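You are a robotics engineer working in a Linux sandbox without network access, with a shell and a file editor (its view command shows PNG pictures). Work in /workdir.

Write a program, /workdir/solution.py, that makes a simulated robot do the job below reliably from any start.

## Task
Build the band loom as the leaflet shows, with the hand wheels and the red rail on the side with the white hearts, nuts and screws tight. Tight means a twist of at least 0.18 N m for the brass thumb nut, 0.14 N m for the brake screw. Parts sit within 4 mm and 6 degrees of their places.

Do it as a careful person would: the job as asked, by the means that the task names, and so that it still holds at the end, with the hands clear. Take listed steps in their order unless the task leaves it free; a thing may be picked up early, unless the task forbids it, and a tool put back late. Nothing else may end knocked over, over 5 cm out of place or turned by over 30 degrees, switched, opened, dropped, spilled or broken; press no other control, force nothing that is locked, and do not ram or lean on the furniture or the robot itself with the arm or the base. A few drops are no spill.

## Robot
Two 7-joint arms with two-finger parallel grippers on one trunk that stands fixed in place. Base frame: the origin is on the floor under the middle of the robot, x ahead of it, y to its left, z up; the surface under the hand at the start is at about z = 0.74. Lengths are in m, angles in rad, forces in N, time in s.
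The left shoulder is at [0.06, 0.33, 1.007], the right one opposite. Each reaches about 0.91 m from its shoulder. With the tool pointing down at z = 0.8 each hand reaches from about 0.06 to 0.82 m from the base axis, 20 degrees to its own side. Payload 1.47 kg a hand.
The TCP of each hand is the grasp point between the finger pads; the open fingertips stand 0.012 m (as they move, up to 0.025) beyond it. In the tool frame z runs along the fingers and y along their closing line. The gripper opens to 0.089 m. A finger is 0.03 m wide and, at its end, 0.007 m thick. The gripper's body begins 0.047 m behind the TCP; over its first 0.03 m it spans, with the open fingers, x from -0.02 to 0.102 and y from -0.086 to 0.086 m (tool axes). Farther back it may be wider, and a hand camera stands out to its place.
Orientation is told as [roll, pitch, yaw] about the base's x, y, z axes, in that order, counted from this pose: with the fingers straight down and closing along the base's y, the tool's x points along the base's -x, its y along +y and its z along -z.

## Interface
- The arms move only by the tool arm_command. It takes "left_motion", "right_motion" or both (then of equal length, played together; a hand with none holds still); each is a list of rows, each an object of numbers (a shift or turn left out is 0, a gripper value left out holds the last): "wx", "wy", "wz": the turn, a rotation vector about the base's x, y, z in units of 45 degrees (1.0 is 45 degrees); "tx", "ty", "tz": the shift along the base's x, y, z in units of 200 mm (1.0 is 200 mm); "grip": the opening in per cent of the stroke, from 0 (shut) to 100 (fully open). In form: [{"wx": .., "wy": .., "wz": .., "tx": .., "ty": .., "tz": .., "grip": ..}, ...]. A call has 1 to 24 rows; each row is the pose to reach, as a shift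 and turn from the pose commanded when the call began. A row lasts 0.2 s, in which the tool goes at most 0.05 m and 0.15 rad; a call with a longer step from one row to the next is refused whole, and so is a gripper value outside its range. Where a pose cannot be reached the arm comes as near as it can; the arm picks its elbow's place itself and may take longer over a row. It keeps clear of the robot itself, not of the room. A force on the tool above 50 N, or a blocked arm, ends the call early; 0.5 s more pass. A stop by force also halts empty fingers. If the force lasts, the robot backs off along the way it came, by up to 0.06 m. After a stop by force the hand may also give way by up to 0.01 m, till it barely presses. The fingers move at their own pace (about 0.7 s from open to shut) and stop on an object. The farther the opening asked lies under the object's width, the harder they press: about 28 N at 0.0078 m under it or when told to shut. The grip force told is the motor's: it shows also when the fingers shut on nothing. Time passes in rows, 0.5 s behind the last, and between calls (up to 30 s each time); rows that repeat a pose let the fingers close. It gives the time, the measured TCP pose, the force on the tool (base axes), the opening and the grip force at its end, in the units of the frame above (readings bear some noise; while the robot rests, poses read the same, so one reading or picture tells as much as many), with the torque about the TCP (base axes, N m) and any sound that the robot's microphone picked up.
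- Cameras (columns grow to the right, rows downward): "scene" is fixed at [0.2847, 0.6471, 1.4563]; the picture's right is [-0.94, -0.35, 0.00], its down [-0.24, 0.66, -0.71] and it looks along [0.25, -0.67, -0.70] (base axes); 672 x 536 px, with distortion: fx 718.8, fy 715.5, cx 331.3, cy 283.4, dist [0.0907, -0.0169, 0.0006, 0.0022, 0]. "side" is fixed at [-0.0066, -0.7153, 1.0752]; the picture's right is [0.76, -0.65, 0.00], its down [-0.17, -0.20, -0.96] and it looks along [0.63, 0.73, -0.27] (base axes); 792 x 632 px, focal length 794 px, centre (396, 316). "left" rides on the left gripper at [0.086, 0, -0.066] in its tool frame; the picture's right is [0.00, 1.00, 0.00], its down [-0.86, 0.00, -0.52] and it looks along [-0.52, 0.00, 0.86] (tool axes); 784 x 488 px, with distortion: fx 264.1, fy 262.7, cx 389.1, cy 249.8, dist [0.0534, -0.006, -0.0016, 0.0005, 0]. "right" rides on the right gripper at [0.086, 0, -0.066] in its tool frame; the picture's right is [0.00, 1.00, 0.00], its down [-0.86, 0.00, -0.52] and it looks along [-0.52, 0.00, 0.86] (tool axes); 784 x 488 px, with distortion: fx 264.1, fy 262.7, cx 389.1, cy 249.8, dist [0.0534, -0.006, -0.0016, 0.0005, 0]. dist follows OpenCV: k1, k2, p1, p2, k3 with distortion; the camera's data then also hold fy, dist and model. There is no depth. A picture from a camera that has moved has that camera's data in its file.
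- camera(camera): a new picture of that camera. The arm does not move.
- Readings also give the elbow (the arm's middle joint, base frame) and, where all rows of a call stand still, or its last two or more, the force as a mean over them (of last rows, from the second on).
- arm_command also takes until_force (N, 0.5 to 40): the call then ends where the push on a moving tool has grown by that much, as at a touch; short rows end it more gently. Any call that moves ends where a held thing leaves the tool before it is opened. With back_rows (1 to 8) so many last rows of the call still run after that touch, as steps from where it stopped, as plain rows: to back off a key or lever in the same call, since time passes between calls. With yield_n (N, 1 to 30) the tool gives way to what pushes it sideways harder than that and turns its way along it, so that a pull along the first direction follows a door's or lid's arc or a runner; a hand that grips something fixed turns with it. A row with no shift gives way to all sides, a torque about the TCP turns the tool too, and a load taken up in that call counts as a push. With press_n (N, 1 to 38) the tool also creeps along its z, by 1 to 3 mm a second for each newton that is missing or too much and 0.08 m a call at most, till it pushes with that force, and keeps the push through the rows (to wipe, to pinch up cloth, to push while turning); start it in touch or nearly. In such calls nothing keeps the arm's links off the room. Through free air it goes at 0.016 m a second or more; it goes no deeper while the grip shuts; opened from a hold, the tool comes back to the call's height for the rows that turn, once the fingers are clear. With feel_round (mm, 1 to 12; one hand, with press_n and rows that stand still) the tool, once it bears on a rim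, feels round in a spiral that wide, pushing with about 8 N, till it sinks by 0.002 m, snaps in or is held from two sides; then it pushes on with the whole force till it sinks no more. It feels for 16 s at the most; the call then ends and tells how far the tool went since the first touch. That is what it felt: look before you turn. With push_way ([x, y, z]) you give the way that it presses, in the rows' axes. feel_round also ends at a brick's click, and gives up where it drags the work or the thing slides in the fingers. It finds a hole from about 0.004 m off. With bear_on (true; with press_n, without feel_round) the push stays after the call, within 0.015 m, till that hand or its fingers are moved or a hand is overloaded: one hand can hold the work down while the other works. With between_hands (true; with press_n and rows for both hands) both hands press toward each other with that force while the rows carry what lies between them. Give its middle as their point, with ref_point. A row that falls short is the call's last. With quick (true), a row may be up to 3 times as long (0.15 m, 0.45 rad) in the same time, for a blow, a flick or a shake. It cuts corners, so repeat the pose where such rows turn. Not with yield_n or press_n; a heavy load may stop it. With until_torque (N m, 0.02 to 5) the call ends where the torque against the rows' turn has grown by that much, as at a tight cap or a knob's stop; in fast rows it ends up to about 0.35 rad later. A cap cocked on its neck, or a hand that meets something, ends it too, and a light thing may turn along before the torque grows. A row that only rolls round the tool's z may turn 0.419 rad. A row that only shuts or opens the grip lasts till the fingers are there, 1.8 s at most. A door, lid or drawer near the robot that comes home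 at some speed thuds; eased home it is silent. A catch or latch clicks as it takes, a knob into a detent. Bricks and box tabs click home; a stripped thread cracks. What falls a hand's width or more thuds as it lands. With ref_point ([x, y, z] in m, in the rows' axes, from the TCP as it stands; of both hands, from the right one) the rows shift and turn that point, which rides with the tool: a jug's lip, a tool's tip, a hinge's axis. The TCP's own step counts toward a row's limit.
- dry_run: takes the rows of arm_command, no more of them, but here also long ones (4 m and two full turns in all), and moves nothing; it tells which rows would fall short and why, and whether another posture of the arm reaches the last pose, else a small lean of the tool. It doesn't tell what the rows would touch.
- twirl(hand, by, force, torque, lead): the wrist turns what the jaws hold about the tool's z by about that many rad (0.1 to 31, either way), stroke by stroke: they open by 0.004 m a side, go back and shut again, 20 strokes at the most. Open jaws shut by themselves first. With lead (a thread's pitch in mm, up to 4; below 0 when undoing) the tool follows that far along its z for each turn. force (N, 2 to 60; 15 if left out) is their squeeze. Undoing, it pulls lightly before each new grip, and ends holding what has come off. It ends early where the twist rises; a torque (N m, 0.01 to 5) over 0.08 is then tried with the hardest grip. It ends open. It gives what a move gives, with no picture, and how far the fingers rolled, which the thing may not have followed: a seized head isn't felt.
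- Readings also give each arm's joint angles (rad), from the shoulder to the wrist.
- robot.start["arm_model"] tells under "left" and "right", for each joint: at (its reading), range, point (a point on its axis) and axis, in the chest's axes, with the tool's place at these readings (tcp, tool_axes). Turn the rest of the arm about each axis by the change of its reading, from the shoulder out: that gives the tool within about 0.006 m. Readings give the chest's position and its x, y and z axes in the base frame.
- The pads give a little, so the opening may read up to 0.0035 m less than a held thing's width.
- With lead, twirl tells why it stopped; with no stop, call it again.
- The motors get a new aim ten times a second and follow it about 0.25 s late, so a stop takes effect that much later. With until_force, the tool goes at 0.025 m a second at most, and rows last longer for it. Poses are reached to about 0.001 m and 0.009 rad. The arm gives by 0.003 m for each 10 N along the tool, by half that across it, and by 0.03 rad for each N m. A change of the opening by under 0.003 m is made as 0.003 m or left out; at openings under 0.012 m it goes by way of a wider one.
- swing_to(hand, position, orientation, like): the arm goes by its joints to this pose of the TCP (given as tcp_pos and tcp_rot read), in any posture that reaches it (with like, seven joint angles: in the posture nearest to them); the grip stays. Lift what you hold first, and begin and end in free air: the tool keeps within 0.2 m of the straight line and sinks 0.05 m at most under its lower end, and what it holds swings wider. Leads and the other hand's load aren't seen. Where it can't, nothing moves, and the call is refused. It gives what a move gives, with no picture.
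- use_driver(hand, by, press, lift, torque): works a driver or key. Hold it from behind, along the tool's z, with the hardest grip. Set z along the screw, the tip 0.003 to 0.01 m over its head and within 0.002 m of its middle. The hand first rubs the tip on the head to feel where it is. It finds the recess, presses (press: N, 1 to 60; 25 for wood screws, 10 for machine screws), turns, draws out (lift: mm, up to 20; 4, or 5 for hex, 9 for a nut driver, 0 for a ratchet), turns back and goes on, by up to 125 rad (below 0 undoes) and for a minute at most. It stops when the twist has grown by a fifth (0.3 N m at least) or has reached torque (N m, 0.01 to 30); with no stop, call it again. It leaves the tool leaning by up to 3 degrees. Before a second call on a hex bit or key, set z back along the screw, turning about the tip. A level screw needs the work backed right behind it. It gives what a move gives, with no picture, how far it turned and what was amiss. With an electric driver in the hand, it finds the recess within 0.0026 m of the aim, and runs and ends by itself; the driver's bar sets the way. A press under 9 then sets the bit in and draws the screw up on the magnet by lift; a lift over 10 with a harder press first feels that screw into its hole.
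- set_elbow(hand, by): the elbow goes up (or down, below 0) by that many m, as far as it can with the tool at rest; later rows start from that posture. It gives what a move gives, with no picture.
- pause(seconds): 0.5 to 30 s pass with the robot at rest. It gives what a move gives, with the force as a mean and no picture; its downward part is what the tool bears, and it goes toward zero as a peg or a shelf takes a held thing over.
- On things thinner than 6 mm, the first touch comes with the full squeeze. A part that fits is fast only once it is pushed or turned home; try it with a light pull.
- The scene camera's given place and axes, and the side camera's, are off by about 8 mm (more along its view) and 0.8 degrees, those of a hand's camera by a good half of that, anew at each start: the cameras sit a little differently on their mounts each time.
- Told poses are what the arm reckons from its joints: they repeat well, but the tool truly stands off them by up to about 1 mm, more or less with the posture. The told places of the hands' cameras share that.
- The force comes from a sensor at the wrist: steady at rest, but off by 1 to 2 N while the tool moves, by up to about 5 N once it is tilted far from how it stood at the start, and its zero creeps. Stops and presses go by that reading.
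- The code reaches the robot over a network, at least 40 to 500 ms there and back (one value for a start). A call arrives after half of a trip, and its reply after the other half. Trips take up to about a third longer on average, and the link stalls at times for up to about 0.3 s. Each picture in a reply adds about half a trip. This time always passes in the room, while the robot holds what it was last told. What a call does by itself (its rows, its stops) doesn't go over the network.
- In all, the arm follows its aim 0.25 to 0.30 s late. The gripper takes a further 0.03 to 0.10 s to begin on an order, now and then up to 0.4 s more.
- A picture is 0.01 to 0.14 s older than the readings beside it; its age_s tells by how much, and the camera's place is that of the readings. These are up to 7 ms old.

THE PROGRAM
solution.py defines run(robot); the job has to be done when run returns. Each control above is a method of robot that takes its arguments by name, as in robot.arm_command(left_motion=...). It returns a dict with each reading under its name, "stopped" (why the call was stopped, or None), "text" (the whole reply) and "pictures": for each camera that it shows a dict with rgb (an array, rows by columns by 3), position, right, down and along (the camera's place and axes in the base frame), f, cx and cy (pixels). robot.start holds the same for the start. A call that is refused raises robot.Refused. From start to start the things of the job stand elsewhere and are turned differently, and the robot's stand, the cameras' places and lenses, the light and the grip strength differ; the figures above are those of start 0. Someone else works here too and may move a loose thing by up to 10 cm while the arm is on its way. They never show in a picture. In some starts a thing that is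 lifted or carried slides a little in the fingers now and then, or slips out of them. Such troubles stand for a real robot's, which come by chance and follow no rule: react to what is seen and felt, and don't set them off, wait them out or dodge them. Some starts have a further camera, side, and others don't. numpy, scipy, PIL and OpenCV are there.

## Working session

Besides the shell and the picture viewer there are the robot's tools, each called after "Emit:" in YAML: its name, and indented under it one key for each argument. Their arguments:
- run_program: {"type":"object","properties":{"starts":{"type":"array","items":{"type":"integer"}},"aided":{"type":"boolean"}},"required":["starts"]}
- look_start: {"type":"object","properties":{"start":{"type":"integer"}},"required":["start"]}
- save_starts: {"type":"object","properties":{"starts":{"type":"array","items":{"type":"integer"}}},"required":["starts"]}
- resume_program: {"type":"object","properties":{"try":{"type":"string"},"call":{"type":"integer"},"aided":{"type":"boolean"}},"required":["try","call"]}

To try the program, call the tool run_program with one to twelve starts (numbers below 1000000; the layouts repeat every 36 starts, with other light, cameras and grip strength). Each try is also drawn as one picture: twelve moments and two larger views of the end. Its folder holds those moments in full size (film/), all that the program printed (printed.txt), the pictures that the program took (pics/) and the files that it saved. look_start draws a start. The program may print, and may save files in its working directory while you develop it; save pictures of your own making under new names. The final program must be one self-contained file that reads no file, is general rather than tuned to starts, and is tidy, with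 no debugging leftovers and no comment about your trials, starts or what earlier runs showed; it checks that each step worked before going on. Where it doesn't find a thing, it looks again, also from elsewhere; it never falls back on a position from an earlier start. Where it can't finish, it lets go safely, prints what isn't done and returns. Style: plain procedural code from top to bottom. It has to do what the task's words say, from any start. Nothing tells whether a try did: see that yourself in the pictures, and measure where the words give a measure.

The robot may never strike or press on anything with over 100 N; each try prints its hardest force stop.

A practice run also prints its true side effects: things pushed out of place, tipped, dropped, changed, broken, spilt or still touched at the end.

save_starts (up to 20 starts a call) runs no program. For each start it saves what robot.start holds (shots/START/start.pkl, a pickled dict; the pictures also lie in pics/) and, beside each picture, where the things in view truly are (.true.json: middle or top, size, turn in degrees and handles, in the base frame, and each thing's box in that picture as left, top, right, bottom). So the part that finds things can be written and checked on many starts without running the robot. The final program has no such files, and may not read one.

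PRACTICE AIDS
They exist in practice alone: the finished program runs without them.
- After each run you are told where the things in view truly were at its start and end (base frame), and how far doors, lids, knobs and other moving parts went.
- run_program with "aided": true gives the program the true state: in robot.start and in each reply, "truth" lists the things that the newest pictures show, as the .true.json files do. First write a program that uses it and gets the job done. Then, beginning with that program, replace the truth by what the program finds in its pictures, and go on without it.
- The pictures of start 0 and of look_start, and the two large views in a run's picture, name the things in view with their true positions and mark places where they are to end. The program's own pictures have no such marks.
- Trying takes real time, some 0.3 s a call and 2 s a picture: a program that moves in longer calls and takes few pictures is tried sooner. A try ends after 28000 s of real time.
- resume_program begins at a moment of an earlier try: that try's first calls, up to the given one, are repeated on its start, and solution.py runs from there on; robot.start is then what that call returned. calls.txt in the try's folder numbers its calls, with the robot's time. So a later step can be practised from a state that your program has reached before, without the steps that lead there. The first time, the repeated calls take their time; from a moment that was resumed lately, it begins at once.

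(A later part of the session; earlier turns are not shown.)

Emit:
run_program:
  starts: [36,38,39,41,45,48,52,55,57,66,37]
  aided: true

```text
start 36: the program ran to its end; ended at 2696 s after 825 calls; force stops 1, the hardest at 50 N; side effects: none; picture: runs/012_start36/film.png
truly, at the start (base frame, m): notched post middle [0.694, 0.022, 0.774], turned 49.0 degrees; notched post middle [0.54, 0.27, 0.782], turned -97.0 degrees; notched post middle [0.654, 0.354, 0.782], turned 150.0 degrees; notched post middle [0.657, 0.195, 0.782], turned 167.0 degrees; grooved post middle [0.524, 0.328, 0.782], turned -136.0 degrees; wooden washer middle [0.428, 0.187, 0.752], turned 14.0 degrees; grooved post middle [0.722, 0.253, 0.774], turned -70.0 degrees; wooden washer middle [0.487, 0.274, 0.752], turned 171.0 degrees; warp beam middle [0.512, -0.245, 0.77], turned -90.0 degrees; cloth beam middle [0.512, -0.315, 0.77], turned -90.0 degrees; brake rail middle [0.365, -0.02, 0.757], turned -90.0 degrees; plain rail middle [0.631, 0.026, 0.757], turned -94.0 degrees; rigid heddle middle [0.56, -0.405, 0.796], turned -90.0 degrees; brass thumb nut middle [0.317, -0.005, 0.755], turned -24.0 degrees; brass thumb nut middle [0.348, 0.255, 0.755], turned 123.0 degrees; brake screw middle [0.389, -0.33, 0.761], turned -70.0 degrees
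truly, at the end (base frame, m): notched post middle [0.439, -0.123, 0.79], turned 89.0 degrees; notched post middle [0.579, 0.094, 0.79], turned -91.0 degrees; notched post middle [0.575, -0.126, 0.79], turned 89.0 degrees; notched post middle [0.443, 0.097, 0.79], turned 89.0 degrees; grooved post middle [0.45, -0.013, 0.79], turned 89.0 degrees; wooden washer middle [0.441, -0.013, 0.84], turned 53.0 degrees; grooved post middle [0.568, -0.015, 0.79], turned -91.0 degrees; wooden washer middle [0.577, -0.016, 0.84], turned 95.0 degrees; warp beam middle [0.504, 0.097, 0.81], turned -91.0 degrees; cloth beam middle [0.5, -0.123, 0.81], turned -91.0 degrees; brake rail middle [0.441, -0.012, 0.827], turned -92.0 degrees; plain rail middle [0.576, -0.016, 0.827], turned -91.0 degrees; rigid heddle middle [0.56, -0.405, 0.796], turned -90.0 degrees; brass thumb nut middle [0.441, -0.013, 0.851], turned -33.0 degrees; brass thumb nut middle [0.577, -0.015, 0.851], turned 86.0 degrees; brake screw middle [0.438, -0.122, 0.838], turned 101.0 degrees
Trying again: the notched post has slid too far in the fingers
Trying again: the notched post does not show where it was put
Trying again: the notched post has slid too far in the fingers
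Trying again: the notched post does not show where it was put
Trying again: the nut does not show on its thread
Trying again: the nut does not show on its thread
Trying again: the nut does not show on its thread
Trying again: the nut does not show on its thread
Trying again: the screw does not show on its thread
Trying again: the screw does not show where it was put
Trying again: the screw is not tight: the grip shut on nothing
Trying again: the screw is not tight: the grip shut on nothing
Trying again: the screw does not show on its thread
Trying again: the screw was not found
Trying again: the screw was not found
Trying again: the screw has slid too far in the fingers
Trying again: the screw does not show where it was put
Trying again: the screw does not show where it was put
Giving up: the screw does not show where it was put
Not done: screw, screw, heddle

start 38: the program ran to its end; ended at 1560 s after 577 calls; force stops 0; side effects: none; picture: runs/012_start38/film.png
truly, at the start (base frame, m): notched post middle [0.537, 0.296, 0.782], turned -9.0 degrees; notched post middle [0.46, 0.39, 0.782], turned 130.0 degrees; notched post middle [0.607, 0.148, 0.756], turned -149.0 degrees; notched post middle [0.632, 0.36, 0.749], turned -115.0 degrees; grooved post middle [0.389, 0.379, 0.782], turned -27.0 degrees; wooden washer middle [0.285, 0.392, 0.752], turned -161.0 degrees; grooved post middle [0.689, 0.37, 0.774], turned -161.0 degrees; wooden washer middle [0.378, 0.444, 0.752], turned -143.0 degrees; warp beam middle [0.412, -0.145, 0.77], turned -90.0 degrees; cloth beam middle [0.412, -0.215, 0.77], turned -90.0 degrees; brake rail middle [0.265, 0.08, 0.757], turned -90.0 degrees; plain rail middle [0.542, 0.08, 0.757], turned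 -90.0 degrees; rigid heddle middle [0.46, -0.305, 0.796], turned -90.0 degrees; brass thumb nut middle [0.212, 0.224, 0.755], turned -57.0 degrees; brass thumb nut middle [0.314, 0.445, 0.755], turned 19.0 degrees; brake screw middle [0.391, -0.271, 0.761], turned -105.0 degrees
truly, at the end (base frame, m): notched post middle [0.396, 0.145, 0.79], turned -83.0 degrees; notched post middle [0.423, -0.074, 0.79], turned 97.0 degrees; notched post middle [0.288, -0.09, 0.79], turned -83.0 degrees; notched post middle [0.261, 0.128, 0.79], turned -83.0 degrees; grooved post middle [0.283, 0.02, 0.79], turned -83.0 degrees; wooden washer middle [0.285, 0.392, 0.752], turned -161.0 degrees; grooved post middle [0.401, 0.035, 0.79], turned -83.0 degrees; wooden washer middle [0.378, 0.444, 0.752], turned -143.0 degrees; warp beam middle [0.413, -0.145, 0.77], turned -89.0 degrees; cloth beam middle [0.413, -0.215, 0.77], turned -90.0 degrees; brake rail middle [0.235, 0.08, 0.757], turned -83.0 degrees; plain rail middle [0.542, 0.08, 0.757], turned -90.0 degrees; rigid heddle middle [0.46, -0.305, 0.796], turned -90.0 degrees; brass thumb nut middle [0.212, 0.224, 0.755], turned -57.0 degrees; brass thumb nut middle [0.314, 0.445, 0.755], turned 19.0 degrees; brake screw middle [0.393, -0.272, 0.761], turned -20.0 degrees
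Trying again: the notched post did not go in
Trying again: the notched post does not show where it was put
Trying again: the base does not show where it was
Trying again: the notched post does not show where it was
Trying again: the notched post slipped out of the fingers
Trying again: no free path
Trying again: the grooved post slipped out of the fingers
Trying again: the grooved post slipped out of the fingers
Trying again: the base does not show where it was
Trying again: the base does not show where it was
Trying again: the base does not show where it was
Trying again: the grooved post did not go in
Trying again: no way to grip the warp beam was found
Trying again: no way to grip the warp beam was found
Trying again: no way to grip the warp beam was found
Trying again: no way to grip the warp beam was found
Trying again: no way to grip the warp beam was found
Trying again: no way to grip the warp beam was found
Trying again: no way to grip the warp beam was found
Trying again: no way to grip the warp beam was found
Trying again: no way to grip the warp beam was found
Trying again: no way to grip the warp beam was found
Giving up: no way to grip the warp beam was found
Not done: warp beam, cloth beam, red rail, blue rail, washer, washer, nut, nut, screw, screw, heddle

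start 39: the program ran to its end; ended at 1691 s after 704 calls; force stops 0; side effects: none; picture: runs/012_start39/film.png
truly, at the start (base frame, m): notched post middle [0.741, 0.234, 0.774], turned -90.0 degrees; notched post middle [0.64, 0.342, 0.782], turned -134.0 degrees; notched post middle [0.764, 0.324, 0.756], turned -6.0 degrees; notched post middle [0.867, 0.289, 0.774], turned -83.0 degrees; grooved post middle [0.581, 0.308, 0.782], turned 6.0 degrees; wooden washer middle [0.471, 0.447, 0.752], turned -106.0 degrees; grooved post middle [0.76, 0.168, 0.756], turned -165.0 degrees; wooden washer middle [0.518, 0.354, 0.752], turned -152.0 degrees; warp beam middle [0.562, -0.195, 0.77], turned -90.0 degrees; cloth beam middle [0.562, -0.265, 0.77], turned -90.0 degrees; brake rail middle [0.415, 0.03, 0.757], turned -90.0 degrees; plain rail middle [0.702, -0.062, 0.757], turned -92.0 degrees; rigid heddle middle [0.61, -0.355, 0.796], turned -90.0 degrees; brass thumb nut middle [0.441, 0.277, 0.755], turned -153.0 degrees; brass thumb nut middle [0.421, 0.216, 0.755], turned 161.0 degrees; brake screw middle [0.473, -0.313, 0.761], turned -108.0 degrees
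truly, at the end (base frame, m): notched post middle [0.619, -0.084, 0.79], turned -92.0 degrees; notched post middle [0.628, 0.136, 0.79], turned 88.0 degrees; notched post middle [0.492, 0.142, 0.79], turned -92.0 degrees; notched post middle [0.483, -0.078, 0.79], turned -92.0 degrees; grooved post middle [0.614, 0.027, 0.79], turned -92.0 degrees; wooden washer middle [0.623, 0.026, 0.84], turned 150.0 degrees; grooved post middle [0.496, 0.031, 0.79], turned 87.0 degrees; wooden washer middle [0.487, 0.032, 0.84], turned 119.0 degrees; warp beam middle [0.553, 0.139, 0.81], turned -92.0 degrees; cloth beam middle [0.544, -0.08, 0.81], turned -92.0 degrees; brake rail middle [0.487, 0.032, 0.827], turned -93.0 degrees; plain rail middle [0.622, 0.026, 0.827], turned -93.0 degrees; rigid heddle middle [0.61, -0.355, 0.796], turned -90.0 degrees; brass thumb nut middle [0.487, 0.032, 0.857], turned -171.0 degrees; brass thumb nut middle [0.623, 0.026, 0.851], turned 135.0 degrees; brake screw middle [0.473, -0.313, 0.761], turned -108.0 degrees
Trying again: the notched post has slid too far in the fingers
Trying again: the notched post does not show where it was put
Trying again: the notched post was not found
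Trying again: the notched post does not show where it was
Trying again: the grooved post does not show where it was put
Trying again: the nut does not show on its thread
Trying again: the nut does not show on its thread
Trying again: the nut does not show where it was put
Trying again: the nut does not show where it was
Trying again: the nut does not show on its thread
Trying again: no way to grip the nut was found
Trying again: no way to grip the nut was found
Trying again: no way to grip the nut was found
Trying again: no way to grip the nut was found
Trying again: no way to grip the nut was found
Trying again: no way to grip the nut was found
Trying again: no way to grip the nut was found
Giving up: no way to grip the nut was found
Not done: nut, screw, screw, heddle

start 41: the program ran to its end; ended at 771 s after 360 calls; force stops 1, the hardest at 50 N; side effects: none; picture: runs/012_start41/film.png
truly, at the start (base frame, m): notched post middle [0.857, 0.454, 0.774], turned -164.0 degrees; notched post middle [0.72, 0.444, 0.782], turned 81.0 degrees; notched post middle [0.802, 0.331, 0.782], turned 38.0 degrees; notched post middle [0.776, 0.377, 0.782], turned -147.0 degrees; grooved post middle [0.709, 0.526, 0.782], turned -2.0 degrees; wooden washer middle [0.529, 0.392, 0.752], turned 151.0 degrees; grooved post middle [0.703, 0.382, 0.782], turned 127.0 degrees; wooden washer middle [0.631, 0.47, 0.752], turned -40.0 degrees; warp beam middle [0.662, -0.095, 0.77], turned -90.0 degrees; cloth beam middle [0.662, -0.165, 0.77], turned -90.0 degrees; brake rail middle [0.515, 0.185, 0.757], turned 85.0 degrees; plain rail middle [0.809, -0.148, 0.757], turned -81.0 degrees; rigid heddle middle [0.71, -0.255, 0.796], turned -90.0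 degrees; brass thumb nut middle [0.452, 0.181, 0.75], turned -21.0 degrees; brass thumb nut middle [0.517, 0.494, 0.755], turned 29.0 degrees; brake screw middle [0.565, -0.223, 0.761], turned -176.0 degrees
truly, at the end (base frame, m): notched post middle [0.494, -0.154, 0.757], turned -1.0 degrees; notched post middle [0.766, 0.051, 0.776], turned -26.0 degrees; notched post middle [0.582, 0.098, 0.79], turned 80.0 degrees; notched post middle [0.716, 0.074, 0.79], turned 80.0 degrees; grooved post middle [0.709, 0.526, 0.782], turned -2.0 degrees; wooden washer middle [0.529, 0.392, 0.752], turned 151.0 degrees; grooved post middle [0.703, 0.382, 0.782], turned 127.0 degrees; wooden washer middle [0.631, 0.47, 0.752], turned -40.0 degrees; warp beam middle [0.663, -0.095, 0.77], turned -90.0 degrees; cloth beam middle [0.663, -0.165, 0.77], turned -90.0 degrees; brake rail middle [0.515, 0.185, 0.757], turned 85.0 degrees; plain rail middle [0.809, -0.148, 0.757], turned -81.0 degrees; rigid heddle middle [0.71, -0.255, 0.796], turned -90.0 degrees; brass thumb nut middle [0.452, 0.181, 0.75], turned -23.0 degrees; brass thumb nut middle [0.517, 0.494, 0.755], turned 29.0 degrees; brake screw middle [0.565, -0.221, 0.761], turned 107.0 degrees
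Trying again: the notched post does not show where it was put
Trying again: the base does not show where it was
Trying again: the notched post does not show where it was put
Trying again: the notched post has slid too far in the fingers
Trying again: the notched post does not show where it was put
Trying again: the left hand was stopped on its way: stopped in row 3 (left hand): the force on the tool passed its limit at 50 N (the readings are from after the stop); the commanded pose is now the measured one
Trying again: the notched post does not show where it was put
Trying again: the left hand was stopped on its way: fell short
Trying again: the left hand was stopped on its way: fell short
Trying again: the right hand was stopped on its way: stopped in row 3 (right hand): the arm was blocked (hand on something outside); the commanded pose is now the measured one
Trying again: the notched post does not show where it was put
Trying again: the notched post does not show where it was
Giving up: the notched post does not show where it was
Not done: notched post, notched post, notched post, grooved post, grooved post, warp beam, cloth beam, red rail, blue rail, washer, washer, nut, nut, screw, screw, heddle

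start 45: the program ran to its end; ended at 1473 s after 602 calls; force stops 0; side effects: none; picture: runs/012_start45/film.png
truly, at the start (base frame, m): notched post middle [0.719, 0.211, 0.756], turned -7.0 degrees; notched post middle [0.509, 0.342, 0.782], turned 82.0 degrees; notched post middle [0.733, 0.438, 0.749], turned 95.0 degrees; notched post middle [0.633, 0.245, 0.782], turned -163.0 degrees; grooved post middle [0.491, 0.407, 0.782], turned -85.0 degrees; wooden washer middle [0.443, 0.282, 0.752], turned -90.0 degrees; grooved post middle [0.71, 0.306, 0.758], turned 78.0 degrees; wooden washer middle [0.575, 0.392, 0.752], turned 16.0 degrees; warp beam middle [0.512, -0.195, 0.77], turned -90.0 degrees; cloth beam middle [0.512, -0.265, 0.77], turned -90.0 degrees; brake rail middle [0.365, 0.03, 0.757], turned -90.0 degrees; plain rail middle [0.642, 0.03, 0.757], turned -90.0 degrees; rigid heddle middle [0.56, -0.355, 0.796], turned -90.0 degrees; brass thumb nut middle [0.423, 0.386, 0.755], turned 133.0 degrees; brass thumb nut middle [0.325, 0.11, 0.755], turned -7.0 degrees; brake screw middle [0.469, -0.338, 0.761], turned 34.0 degrees
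truly, at the end (base frame, m): notched post middle [0.576, 0.141, 0.79], turned -90.0 degrees; notched post middle [0.576, -0.079, 0.79], turned 90.0 degrees; notched post middle [0.44, 0.141, 0.79], turned 90.0 degrees; notched post middle [0.44, -0.08, 0.79], turned -90.0 degrees; grooved post middle [0.567, 0.031, 0.79], turned -90.0 degrees; wooden washer middle [0.44, 0.03, 0.84], turned -179.0 degrees; grooved post middle [0.449, 0.031, 0.79], turned 90.0 degrees; wooden washer middle [0.576, 0.031, 0.84], turned -75.0 degrees; warp beam middle [0.5, 0.141, 0.81], turned -90.0 degrees; cloth beam middle [0.5, -0.08, 0.81], turned -90.0 degrees; brake rail middle [0.441, 0.03, 0.827], turned -90.0 degrees; plain rail middle [0.576, 0.03, 0.827], turned -90.0 degrees; rigid heddle middle [0.56, -0.355, 0.796], turned -90.0 degrees; brass thumb nut middle [0.392, -0.019, 0.755], turned -38.0 degrees; brass thumb nut middle [0.576, 0.031, 0.857], turned 159.0 degrees; brake screw middle [0.47, -0.338, 0.761], turned 34.0 degrees
Trying again: the notched post has slid too far in the fingers
Trying again: the notched post does not show where it was put
Trying again: the grooved post slipped out of the fingers
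Trying again: the nut does not show on its thread
Trying again: the nut does not show on its thread
Trying again: the nut does not show where it was
Trying again: the nut does not show where it was
Trying again: the nut did not go in
Trying again: the nut does not show where it was put
Trying again: the nut did not go in
Trying again: the nut does not show where it was put
Trying again: the nut slipped out of the fingers
Trying again: the nut does not show where it was
Giving up: the nut does not show where it was
Not done: nut, nut, screw, screw, heddle

start 48: the program ran to its end; ended at 846 s after 328 calls; force stops 1, the hardest at 56 N; side effects: none; picture: runs/012_start48/film.png
truly, at the start (base frame, m): notched post middle [0.717, 0.395, 0.774], turned 126.0 degrees; notched post middle [0.451, 0.324, 0.782], turned 0.0 degrees; notched post middle [0.694, 0.052, 0.774], turned 81.0 degrees; notched post middle [0.635, 0.345, 0.782], turned -7.0 degrees; grooved post middle [0.474, 0.386, 0.782], turned 96.0 degrees; wooden washer middle [0.504, 0.265, 0.752], turned -91.0 degrees; grooved post middle [0.713, 0.281, 0.772], turned 155.0 degrees; wooden washer middle [0.499, 0.318, 0.752], turned 39.0 degrees; warp beam middle [0.512, -0.195, 0.77], turned -90.0 degrees; cloth beam middle [0.512, -0.265, 0.77], turned -90.0 degrees; brake rail middle [0.365, 0.03, 0.757], turned -90.0 degrees; plain rail middle [0.642, 0.03, 0.757], turned -90.0 degrees; rigid heddle middle [0.56, -0.355, 0.796], turned -90.0 degrees; brass thumb nut middle [0.459, 0.469, 0.753], turned -176.0 degrees; brass thumb nut middle [0.328, 0.03, 0.755], turned 93.0 degrees; brake screw middle [0.393, -0.287, 0.764], turned -100.0 degrees
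truly, at the end (base frame, m): notched post middle [0.572, -0.078, 0.79], turned 89.0 degrees; notched post middle [0.38, -0.21, 0.782], turned -90.0 degrees; notched post middle [0.375, -0.132, 0.757], turned -45.0 degrees; notched post middle [0.436, -0.075, 0.79], turned -91.0 degrees; grooved post middle [0.474, 0.386, 0.782], turned 96.0 degrees; wooden washer middle [0.504, 0.265, 0.752], turned -91.0 degrees; grooved post middle [0.713, 0.281, 0.772], turned 155.0 degrees; wooden washer middle [0.499, 0.318, 0.752], turned 39.0 degrees; warp beam middle [0.513, -0.195, 0.77], turned -90.0 degrees; cloth beam middle [0.513, -0.265, 0.77], turned -90.0 degrees; brake rail middle [0.365, 0.03, 0.757], turned -90.0 degrees; plain rail middle [0.642, 0.03, 0.757], turned -90.0 degrees; rigid heddle middle [0.56, -0.355, 0.796], turned -90.0 degrees; brass thumb nut middle [0.459, 0.469, 0.753], turned -176.0 degrees; brass thumb nut middle [0.328, 0.03, 0.755], turned 93.0 degrees; brake screw middle [0.393, -0.287, 0.764], turned -100.0 degrees
Trying again: the notched post has slid too far in the fingers
Trying again: the notched post does not show where it was put
Trying again: the notched post does not show where it was put
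Trying again: the notched post did not go in
Trying again: the notched post does not show where it was put
Trying again: the left hand was stopped on its way: fell short
Trying again: the notched post does not show where it was put
Trying again: the left hand was stopped on its way: fell short
Trying again: the notched post does not show where it was put
Trying again: the right hand was stopped on its way: stopped in row 3 (right hand): the force on the tool passed its limit at 56 N (the readings are from after the stop); the commanded pose is now the measured one
Giving up: the right hand was stopped on its way: stopped in row 3 (right hand): the force on the tool passed its limit at 56 N (the readings are from after the stop); the commanded pose is now the measured one
Not done: notched post, notched post, notched post, grooved post, grooved post, warp beam, cloth beam, red rail, blue rail, washer, washer, nut, nut, screw, screw, heddle

start 52: the program ran to its end; ended at 846 s after 340 calls; force stops 1, the hardest at 59 N; side effects: none; picture: runs/012_start52/film.png
truly, at the start (base frame, m): notched post middle [0.842, 0.194, 0.774], turned 47.0 degrees; notched post middle [0.639, 0.316, 0.782], turned 103.0 degrees; notched post middle [0.731, 0.12, 0.782], turned 168.0 degrees; notched post middle [0.815, 0.012, 0.774], turned 74.0 degrees; grooved post middle [0.567, 0.291, 0.782], turned -157.0 degrees; wooden washer middle [0.524, 0.229, 0.752], turned 71.0 degrees; grooved post middle [0.815, 0.3, 0.756], turned 105.0 degrees; wooden washer middle [0.642, 0.195, 0.752], turned -59.0 degrees; warp beam middle [0.612, -0.295, 0.77], turned -90.0 degrees; cloth beam middle [0.612, -0.365, 0.77], turned -90.0 degrees; brake rail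 middle [0.465, -0.07, 0.757], turned -90.0 degrees; plain rail middle [0.748, -0.224, 0.757], turned -97.0 degrees; rigid heddle middle [0.66, -0.455, 0.796], turned -90.0 degrees; brass thumb nut middle [0.471, 0.241, 0.755], turned -95.0 degrees; brass thumb nut middle [0.587, 0.364, 0.749], turned 135.0 degrees; brake screw middle [0.438, -0.341, 0.761], turned -8.0 degrees
truly, at the end (base frame, m): notched post middle [0.561, 0.155, 0.764], turned 150.0 degrees; notched post middle [0.548, -0.165, 0.79], turned 85.0 degrees; notched post middle [0.703, 0.041, 0.79], turned -95.0 degrees; notched post middle [0.683, -0.178, 0.79], turned 85.0 degrees; grooved post middle [0.568, 0.291, 0.782], turned -157.0 degrees; wooden washer middle [0.524, 0.229, 0.752], turned 71.0 degrees; grooved post middle [0.815, 0.3, 0.756], turned 105.0 degrees; wooden washer middle [0.642, 0.195, 0.752], turned -59.0 degrees; warp beam middle [0.613, -0.295, 0.77], turned -90.0 degrees; cloth beam middle [0.613, -0.365, 0.77], turned -90.0 degrees; brake rail middle [0.465, -0.07, 0.757], turned -90.0 degrees; plain rail middle [0.748, -0.224, 0.757], turned -97.0 degrees; rigid heddle middle [0.66, -0.455, 0.796], turned -90.0 degrees; brass thumb nut middle [0.471, 0.241, 0.755], turned -95.0 degrees; brass thumb nut middle [0.587, 0.364, 0.749], turned 135.0 degrees; brake screw middle [0.44, -0.342, 0.761], turned -18.0 degrees
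Trying again: the notched post does not show where it was put
Trying again: the left hand was stopped on its way: fell short
Trying again: the notched post does not show where it was put
Trying again: the left hand was stopped on its way: fell short
Trying again: the notched post does not show where it was
Trying again: the base does not show where it was
Trying again: the notched post could not be lined up
Trying again: the notched post does not show where it was put
Trying again: the left hand was stopped on its way: fell short
Trying again: the left hand was stopped on its way: stopped in row 3 (left hand): the force on the tool passed its limit at 59 N (the readings are from after the stop); the commanded pose is now the measured one
Giving up: the left hand was stopped on its way: stopped in row 3 (left hand): the force on the tool passed its limit at 59 N (the readings are from after the stop); the commanded pose is now the measured one
Not done: notched post, notched post, grooved post, grooved post, warp beam, cloth beam, red rail, blue rail, washer, washer, nut, nut, screw, screw, heddle

start 55: the program ran to its end; ended at 1990 s after 809 calls; force stops 0; side effects: none; picture: runs/012_start55/film.png
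truly, at the start (base frame, m): notched post middle [0.76, 0.49, 0.774], turned 94.0 degrees; notched post middle [0.592, 0.463, 0.782], turned 138.0 degrees; notched post middle [0.788, 0.402, 0.774], turned 172.0 degrees; notched post middle [0.711, 0.362, 0.782], turned -99.0 degrees; grooved post middle [0.503, 0.47, 0.782], turned -45.0 degrees; wooden washer middle [0.549, 0.559, 0.75], turned -25.0 degrees; grooved post middle [0.641, 0.385, 0.782], turned -81.0 degrees; wooden washer middle [0.603, 0.529, 0.752], turned -9.0 degrees; warp beam middle [0.562, -0.095, 0.77], turned -90.0 degrees; cloth beam middle [0.562, -0.165, 0.77], turned -90.0 degrees; brake rail middle [0.415, 0.13, 0.757], turned -90.0 degrees; plain rail middle [0.692, 0.13, 0.757], turned -90.0 degrees; rigid heddle middle [0.61, -0.255, 0.796], turned -90.0 degrees; brass thumb nut middle [0.371, 0.273, 0.755], turned -41.0 degrees; brass thumb nut middle [0.675, 0.566, 0.748], turned 70.0 degrees; brake screw middle [0.441, -0.15, 0.761], turned 117.0 degrees
truly, at the end (base frame, m): notched post middle [0.624, 0.241, 0.79], turned 91.0 degrees; notched post middle [0.491, 0.019, 0.79], turned 91.0 degrees; notched post middle [0.487, 0.239, 0.79], turned 91.0 degrees; notched post middle [0.627, 0.021, 0.79], turned -89.0 degrees; grooved post middle [0.503, 0.47, 0.782], turned -45.0 degrees; wooden washer middle [0.549, 0.559, 0.75], turned -26.0 degrees; grooved post middle [0.641, 0.385, 0.782], turned -81.0 degrees; wooden washer middle [0.603, 0.529, 0.752], turned -9.0 degrees; warp beam middle [0.563, -0.095, 0.77], turned -90.0 degrees; cloth beam middle [0.563, -0.165, 0.77], turned -90.0 degrees; brake rail middle [0.415, 0.13, 0.757], turned -90.0 degrees; plain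 rail middle [0.692, 0.13, 0.757], turned -90.0 degrees; rigid heddle middle [0.61, -0.255, 0.796], turned -90.0 degrees; brass thumb nut middle [0.371, 0.273, 0.755], turned -41.0 degrees; brass thumb nut middle [0.675, 0.566, 0.748], turned 70.0 degrees; brake screw middle [0.442, -0.148, 0.761], turned 51.0 degrees
Trying again: the notched post does not show where it was put
Trying again: the notched post does not show where it was
Trying again: the notched post was not found
Trying again: the notched post does not show where it was
Trying again: the notched post does not show where it was
Trying again: the notched post does not show where it was
Trying again: the notched post was not found
Trying again: the notched post does not show where it was
Trying again: the notched post was not found
Trying again: the notched post does not show where it was
Giving up: the notched post does not show where it was
Not done: notched post, grooved post, grooved post, warp beam, cloth beam, red rail, blue rail, washer, washer, nut, nut, screw, screw, heddle

start 57: the program ran to its end; ended at 993 s after 378 calls; force stops 0; side effects: none; picture: runs/012_start57/film.png
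truly, at the start (base frame, m): notched post middle [0.543, 0.292, 0.782], turned -109.0 degrees; notched post middle [0.469, 0.299, 0.782], turned -119.0 degrees; notched post middle [0.684, 0.312, 0.774], turned -31.0 degrees; notched post middle [0.591, 0.321, 0.782], turned 141.0 degrees; grooved post middle [0.503, 0.388, 0.782], turned 103.0 degrees; wooden washer middle [0.269, 0.182, 0.752], turned 119.0 degrees; grooved post middle [0.504, 0.234, 0.782], turned -66.0 degrees; wooden washer middle [0.444, 0.405, 0.752], turned -43.0 degrees; warp beam middle [0.462, -0.195, 0.77], turned -90.0 degrees; cloth beam middle [0.462, -0.265, 0.77], turned -90.0 degrees; brake rail middle [0.315, 0.03, 0.757], turned -90.0 degrees; plain rail middle [0.633, 0.043, 0.753], turned 83.0 degrees; rigid heddle middle [0.51, -0.355, 0.796], turned -90.0 degrees; brass thumb nut middle [0.272, 0.239, 0.755], turned 8.0 degrees; brass thumb nut middle [0.298, 0.365, 0.755], turned -89.0 degrees; brake screw middle [0.363, -0.335, 0.767], turned 151.0 degrees
truly, at the end (base frame, m): notched post middle [0.321, -0.181, 0.764], turned -70.0 degrees; notched post middle [0.51, -0.082, 0.79], turned -94.0 degrees; notched post middle [0.379, 0.226, 0.764], turned 31.0 degrees; notched post middle [0.374, -0.073, 0.79], turned 86.0 degrees; grooved post middle [0.503, 0.388, 0.782], turned 103.0 degrees; wooden washer middle [0.269, 0.182, 0.752], turned 119.0 degrees; grooved post middle [0.504, 0.234, 0.782], turned -66.0 degrees; wooden washer middle [0.444, 0.405, 0.752], turned -43.0 degrees; warp beam middle [0.462, -0.195, 0.77], turned -90.0 degrees; cloth beam middle [0.462, -0.265, 0.77], turned -90.0 degrees; brake rail middle [0.315, 0.03, 0.757], turned -90.0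 degrees; plain rail middle [0.633, 0.043, 0.753], turned 83.0 degrees; rigid heddle middle [0.51, -0.355, 0.796], turned -90.0 degrees; brass thumb nut middle [0.272, 0.239, 0.755], turned 8.0 degrees; brass thumb nut middle [0.298, 0.365, 0.755], turned -89.0 degrees; brake screw middle [0.364, -0.287, 0.764], turned -152.0 degrees
Trying again: the notched post did not go in
Trying again: the notched post does not show where it was put
Trying again: the notched post does not show where it was put
Trying again: the notched post does not show where it was
Trying again: the base does not show where it was
Trying again: the notched post does not show where it was put
Trying again: the left hand was stopped on its way: fell short
Trying again: the notched post does not show where it was put
Trying again: the screw does not show where it was
Trying again: no free path
Giving up: no free path
Not done: notched post, notched post, notched post, grooved post, grooved post, warp beam, cloth beam, red rail, blue rail, washer, washer, nut, nut, screw, screw, heddle

start 66: the program ran to its end; ended at 3247 s after 1261 calls; force stops 0; side effects: none; picture: runs/012_start66/film.png
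truly, at the start (base frame, m): notched post middle [0.656, 0.403, 0.749], turned -79.0 degrees; notched post middle [0.42, 0.43, 0.782], turned -100.0 degrees; notched post middle [0.592, 0.125, 0.782], turned -57.0 degrees; notched post middle [0.686, 0.312, 0.749], turned -76.0 degrees; grooved post middle [0.498, 0.431, 0.782], turned 144.0 degrees; wooden washer middle [0.455, 0.274, 0.752], turned 96.0 degrees; grooved post middle [0.608, 0.21, 0.782], turned 57.0 degrees; wooden washer middle [0.41, 0.37, 0.752], turned -90.0 degrees; warp beam middle [0.462, -0.145, 0.77], turned -90.0 degrees; cloth beam middle [0.462, -0.215, 0.77], turned -90.0 degrees; brake rail middle [0.315, 0.08, 0.757], turned -90.0 degrees; plain rail middle [0.62, -0.126, 0.754], turned -84.0 degrees; rigid heddle middle [0.51, -0.305, 0.796], turned -90.0 degrees; brass thumb nut middle [0.357, 0.433, 0.755], turned 53.0 degrees; brass thumb nut middle [0.261, 0.251, 0.755], turned 121.0 degrees; brake screw middle [0.346, -0.214, 0.761], turned 62.0 degrees
truly, at the end (base frame, m): notched post middle [0.529, 0.192, 0.79], turned -92.0 degrees; notched post middle [0.522, -0.028, 0.79], turned -92.0 degrees; notched post middle [0.387, -0.024, 0.79], turned -92.0 degrees; notched post middle [0.393, 0.196, 0.79], turned -92.0 degrees; grooved post middle [0.516, 0.082, 0.79], turned -92.0 degrees; wooden washer middle [0.39, 0.087, 0.84], turned -91.0 degrees; grooved post middle [0.398, 0.086, 0.79], turned 88.0 degrees; wooden washer middle [0.525, 0.083, 0.84], turned 179.0 degrees; warp beam middle [0.453, 0.195, 0.81], turned -92.0 degrees; cloth beam middle [0.445, -0.025, 0.81], turned -92.0 degrees; brake rail middle [0.389, 0.087, 0.827], turned -92.0 degrees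; plain rail middle [0.525, 0.083, 0.827], turned -92.0 degrees; rigid heddle middle [0.51, -0.305, 0.796], turned -90.0 degrees; brass thumb nut middle [0.525, 0.082, 0.851], turned -7.0 degrees; brass thumb nut middle [0.39, 0.086, 0.851], turned 69.0 degrees; brake screw middle [0.386, -0.023, 0.832], turned -64.0 degrees
Trying again: the washer was not gripped as planned
Trying again: the nut does not show where it was
Trying again: the nut does not show where it was
Trying again: the nut does not show on its thread
Trying again: the nut does not show on its thread
Trying again: the nut does not show on its thread
Trying again: the nut was not found
Trying again: the nut does not show on its thread
Trying again: the screw does not show where it was put
Trying again: the screw is not tight: the twist at the wrist rose to the torque asked for
Trying again: the screw is not tight: the twist at the wrist rose to the torque asked for
Trying again: the screw does not show where it was put
Trying again: the screw was not found
Trying again: the screw was not found
Trying again: the screw was not found
Trying again: the screw was not found
Trying again: the screw was not found
Trying again: the screw was not found
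Trying again: the screw was not found
Trying again: no way to grip the screw was found
Trying again: no way to grip the screw was found
Giving up: no way to grip the screw was found
Not done: screw, heddle

start 37: the program ran to its end; ended at 1764 s after 672 calls; force stops 0; side effects: none; picture: runs/012_start37/film.png
truly, at the start (base frame, m): notched post middle [0.61, 0.188, 0.782], turned -108.0 degrees; notched post middle [0.586, 0.303, 0.782], turned 127.0 degrees; notched post middle [0.831, 0.22, 0.774], turned 104.0 degrees; notched post middle [0.78, 0.261, 0.749], turned 101.0 degrees; grooved post middle [0.531, 0.36, 0.782], turned 149.0 degrees; wooden washer middle [0.513, 0.176, 0.752], turned -76.0 degrees; grooved post middle [0.868, 0.296, 0.774], turned -49.0 degrees; wooden washer middle [0.51, 0.27, 0.752], turned -90.0 degrees; warp beam middle [0.562, -0.245, 0.77], turned -90.0 degrees; cloth beam middle [0.562, -0.315, 0.77], turned -90.0 degrees; brake rail middle [0.415, -0.02, 0.757], turned -90.0 degrees; plain rail middle [0.73, -0.238, 0.753], turned -85.0 degrees; rigid heddle middle [0.61, -0.405, 0.796], turned -90.0 degrees; brass thumb nut middle [0.425, 0.354, 0.755], turned -123.0 degrees; brass thumb nut middle [0.374, 0.197, 0.755], turned 167.0 degrees; brake screw middle [0.678, -0.365, 0.761], turned 163.0 degrees
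truly, at the end (base frame, m): notched post middle [0.626, -0.133, 0.79], turned -90.0 degrees; notched post middle [0.49, -0.132, 0.79], turned 90.0 degrees; notched post middle [0.627, 0.087, 0.79], turned 90.0 degrees; notched post middle [0.491, 0.088, 0.79], turned 90.0 degrees; grooved post middle [0.617, -0.023, 0.79], turned -90.0 degrees; wooden washer middle [0.49, -0.022, 0.84], turned -53.0 degrees; grooved post middle [0.5, -0.022, 0.79], turned 90.0 degrees; wooden washer middle [0.626, -0.023, 0.84], turned -164.0 degrees; warp beam middle [0.55, 0.087, 0.81], turned -90.0 degrees; cloth beam middle [0.551, -0.133, 0.81], turned -90.0 degrees; brake rail middle [0.49, -0.022, 0.827], turned -90.0 degrees; plain rail middle [0.627, -0.023, 0.827], turned -88.0 degrees; rigid heddle middle [0.61, -0.405, 0.796], turned -90.0 degrees; brass thumb nut middle [0.392, 0.023, 0.755], turned -167.0 degrees; brass thumb nut middle [0.626, -0.023, 0.857], turned 131.0 degrees; brake screw middle [0.677, -0.363, 0.761], turned 110.0 degrees
Trying again: the nut does not show on its thread
Trying again: the nut does not show on its thread
Trying again: the nut did not go in
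Trying again: the washer does not show where it was
Trying again: the nut does not show where it was put
Trying again: the washer was not found
Trying again: the washer was not found
Trying again: no way to grip the washer was found
Trying again: no way to grip the washer was found
Trying again: no way to grip the washer was found
Trying again: no way to grip the washer was found
Trying again: no way to grip the washer was found
Trying again: no way to grip the washer was found
Giving up: no way to grip the washer was found
Not done: washer, nut, nut, screw, screw, heddle
```

```bash
cd /workdir/runs; sort -k2 -n /tmp/mem.txt | tail -1; grep -h "checkpoint" 012_start66/log.txt | tail -1; for s in 36 39 48; do echo == $s; grep -v "^\[.*\] #\|have\|checkpoint\|^\[.*\]      \[" 012_start$s/log.txt | head -24 | cut -c12-170; done
```

```text
01:26:37 2924 1059 14.40
[4670 3233] === checkpoint 1260 screw 340MB cpu 578
== 36
 PLAN notched post left 1.5 final
 pick notched post 0.8 [-0.5 -0.  -0.   0.1  0.1 -4.5] [656.8, 195.5, 781.4] yaw 166.8 tilt 0.0
 in hand 0.65 [ 0.1  0.4  0.3 -0.2  0.2  1.8] slid? 0.93 [ -9.4   0.2   4.6  -1.3 471.    1.2]
 ref 0.82 [-0.2 -0.3  0.1 -0.3  2.  -0.7]
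 TROUBLE the notched post has slid too far in the fingers
 loom 0.84 [-0.1  0.1 -0.1  1.2 -1.3  0.4]
 in hand 0.96 [-0.7 -0.1  0.2  0.8  1.1 -1. ] slid? 0.97 [-0.9 -0.2  0.4  1.1  1.3 -1.5]
 in hand 0.96 [ 0.1  0.   0.1  0.1 -0.7  0.1] slid? 0.97 [ 0.2  0.1  0.1  0.3 -0.7  0.1]
 left 2.9
 placed 0.15 [ 0.2  1.   0.   0.  -0.   4.1]
 TROUBLE the notched post does not show where it was put
 found again notched post [539.6, 163.3, 763.3] yaw 171.9 tilt 90.0 0.77 False
 PLAN notched post left 1.5 final
 pick notched post 0.8 [ -0.2   0.4  -0.   -0.2   0.1 -19.1] [654.2, 355.1, 782.0] yaw 149.4 tilt 0.0
 in hand 0.66 [  0.   -0.5   2.6  -1.4 -20.6  -1.3] slid? 0.77 [-2.  -0.6  4.7 -2.   4.8 -2.4]
 ref 0.93 [ 0.2  0.4  0.1  0.4  0.4 -0.7]
 left 0.9
 placed 0.78 [ 0.3 -0.2 -0.   0.3  0.   7.6]
 PLAN notched post left 1.5 final
 pick notched post 0.73 [-0.3 -0.5 -0.   0.  -0.1 -5. ] [540.0, 269.9, 781.6] yaw 82.8 tilt 0.0
 in hand 0.65 [-1.5  0.2  0.3 -1.  -4.1  0.8] slid? 0.95 [-15.    0.1  10.5  -0.6 489.6   0.3]
 ref 0.8 [ 0.4 -0.6  0.1  0.5 -2.2  0. ]
 TROUBLE the notched post has slid too far in the fingers
 loom 0.85 [-0.2 -0.   0.1  0.9 -1.1  1.3]
== 39
 PLAN notched post left 1.6 final
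 pick notched post 0.8 [-0.4 -0.4 -0.  -0.3  0.3 -4.8] [640.6, 341.1, 781.3] yaw 46.1 tilt 0.0
 in hand 0.68 [ -1.2  -0.1  -0.6   0.4 -21.3  -0.3] slid? 0.93 [-10.4  -0.    2.7  -0.6 430.3   0. ]
 ref 0.88 [-0.5  0.8  0.1 -0.6  0.9 -0. ]
 TROUBLE the notched post has slid too far in the fingers
 loom 0.83 [ 0.6 -0.7  0.1 -1.2  0.7  0.4]
 in hand 0.39 [-0.   0.2 -0.3 -1.5  5.8  1.7] slid? 0.89 [-1.7  0.3  6.3 -0.9 32.2  1.9]
 in hand 0.95 [-0.9 -0.2 -0.2  1.3  0.2 -1.4] slid? 0.96 [-1.1 -0.2 -0.1  2.   0.5 -2.1]
 left 3.6
 placed 0.1 [-0.1 -0.2 -0.   0.   0.   3.8]
 TROUBLE the notched post does not show where it was put
 TROUBLE the notched post was not found
 found again notched post [350.4, -314.7, 756.9] yaw 10.4 tilt 90.0 0.42 False
 PLAN notched post left 1.6 final
 pick notched post 0.75 [-0.4 -0.3 -0.  -0.3  0.4 -8.9] [741.1, 233.7, 773.4] yaw 89.1 tilt 0.0
 in hand 0.45 [ 1.3 -0.3 -0.3 -3.4 59.2 -0.7] slid? 0.69 [-0.5 -0.5  5.3 -0.6  9.4 -2. ]
 ref 0.93 [-0.5  0.3  0.   0.4  1.  -0.7]
 in hand 0.7 [-0.4 -0.   0.4 -1.3  4.3 -1.8] slid? 0.72 [-0.9 -0.1  0.9 -1.7 11.9 -1.3]
 ref 0.92 [ 0.2 -0.2 -0.   0.1  0.4  0.4]
 left 12.9
 felt [ -3.2   1.6  -1.4 -15.8 -22.6 -11.8]
 placed 0.72 [-0.6  0.4 -0.  -0.2  0.   2.3]
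 PLAN notched post left 2.3 final
 pick notched post 0.73 [-0.5 -0.8 -0.  -0.2 -0.1 10.4] [867.4, 288.0, 773.2] yaw 96.3 tilt 0.0
== 48
 PLAN notched post left 1.5 final
 pick notched post 0.65 [ -0.7  -0.6  -0.   -0.4  -0.1 -19.6] [716.9, 393.7, 772.6] yaw 125.5 tilt 0.0
 in hand 0.66 [-0.4  0.5 -0.2  2.3 17.2 -1.5] slid? 0.68 [-0.4  0.6 -0.1  3.9 18.1 -2.7]
 ref 0.9 [-0.6 -0.   0.  -0.4  0.3  0.6]
 left 12.3
 felt [ -2.9   1.1  -3.2 -21.5   4.7 -29.5]
 placed 0.78 [-1.9  0.4 -0.   0.3 -0.  10. ]
 PLAN notched post left 1.5 final
 pick notched post 0.8 [-0.4  0.1 -0.   0.1  0.3 -4.3] [451.4, 323.5, 781.2] yaw -0.1 tilt 0.0
 in hand 0.71 [ 0.9 -0.4  0.2  1.4 -8.9 -1.9] slid? 0.9 [-11.8  -0.2   8.1   1.3 635.6  -1.5]
 ref 0.75 [-1.3  1.1  0.  -0.6 -0.5 -5.8]
 TROUBLE the notched post has slid too far in the fingers
 loom 0.8 [-0.2 -0.4 -0.  -1.   0.7  0.2]
 in hand 0.49 [-0.4  0.  -0.6 -0.3 -7.3  0.4] slid? 0.84 [-0.7  0.   6.8  0.4 33.8 -0. ]
 in hand 0.16 [ 0.7  0.   0.1 -0.4  2.   0.5] slid? 0.22 [  0.7   0.1  -6.6  -1.4 -31.3   1.6]
 left 0.0
 placed 0.1 [-0.3 -0.5  0.  -0.  -0.  -4.7]
 TROUBLE the notched post does not show where it was put
 found again notched post [383.8, 223.1, 763.5] yaw 145.7 tilt 90.0 0.75 False
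 PLAN notched post left 1.5 final
 pick notched post 0.79 [ 0.  -0.1  0.  -0.   0.2 -5.6] [636.0, 344.2, 780.8] yaw 173.1 tilt 0.0
 in hand 0.64 [ 0.2  0.2  0.1  6.  13.7 -1.6] slid? 0.66 [ 0.5  0.3 -0.2 10.1 11.2 -2.2]
 ref 0.81 [-0.2  0.  -0.   0.8 -1.3 -0.2]
 left 13.3
```

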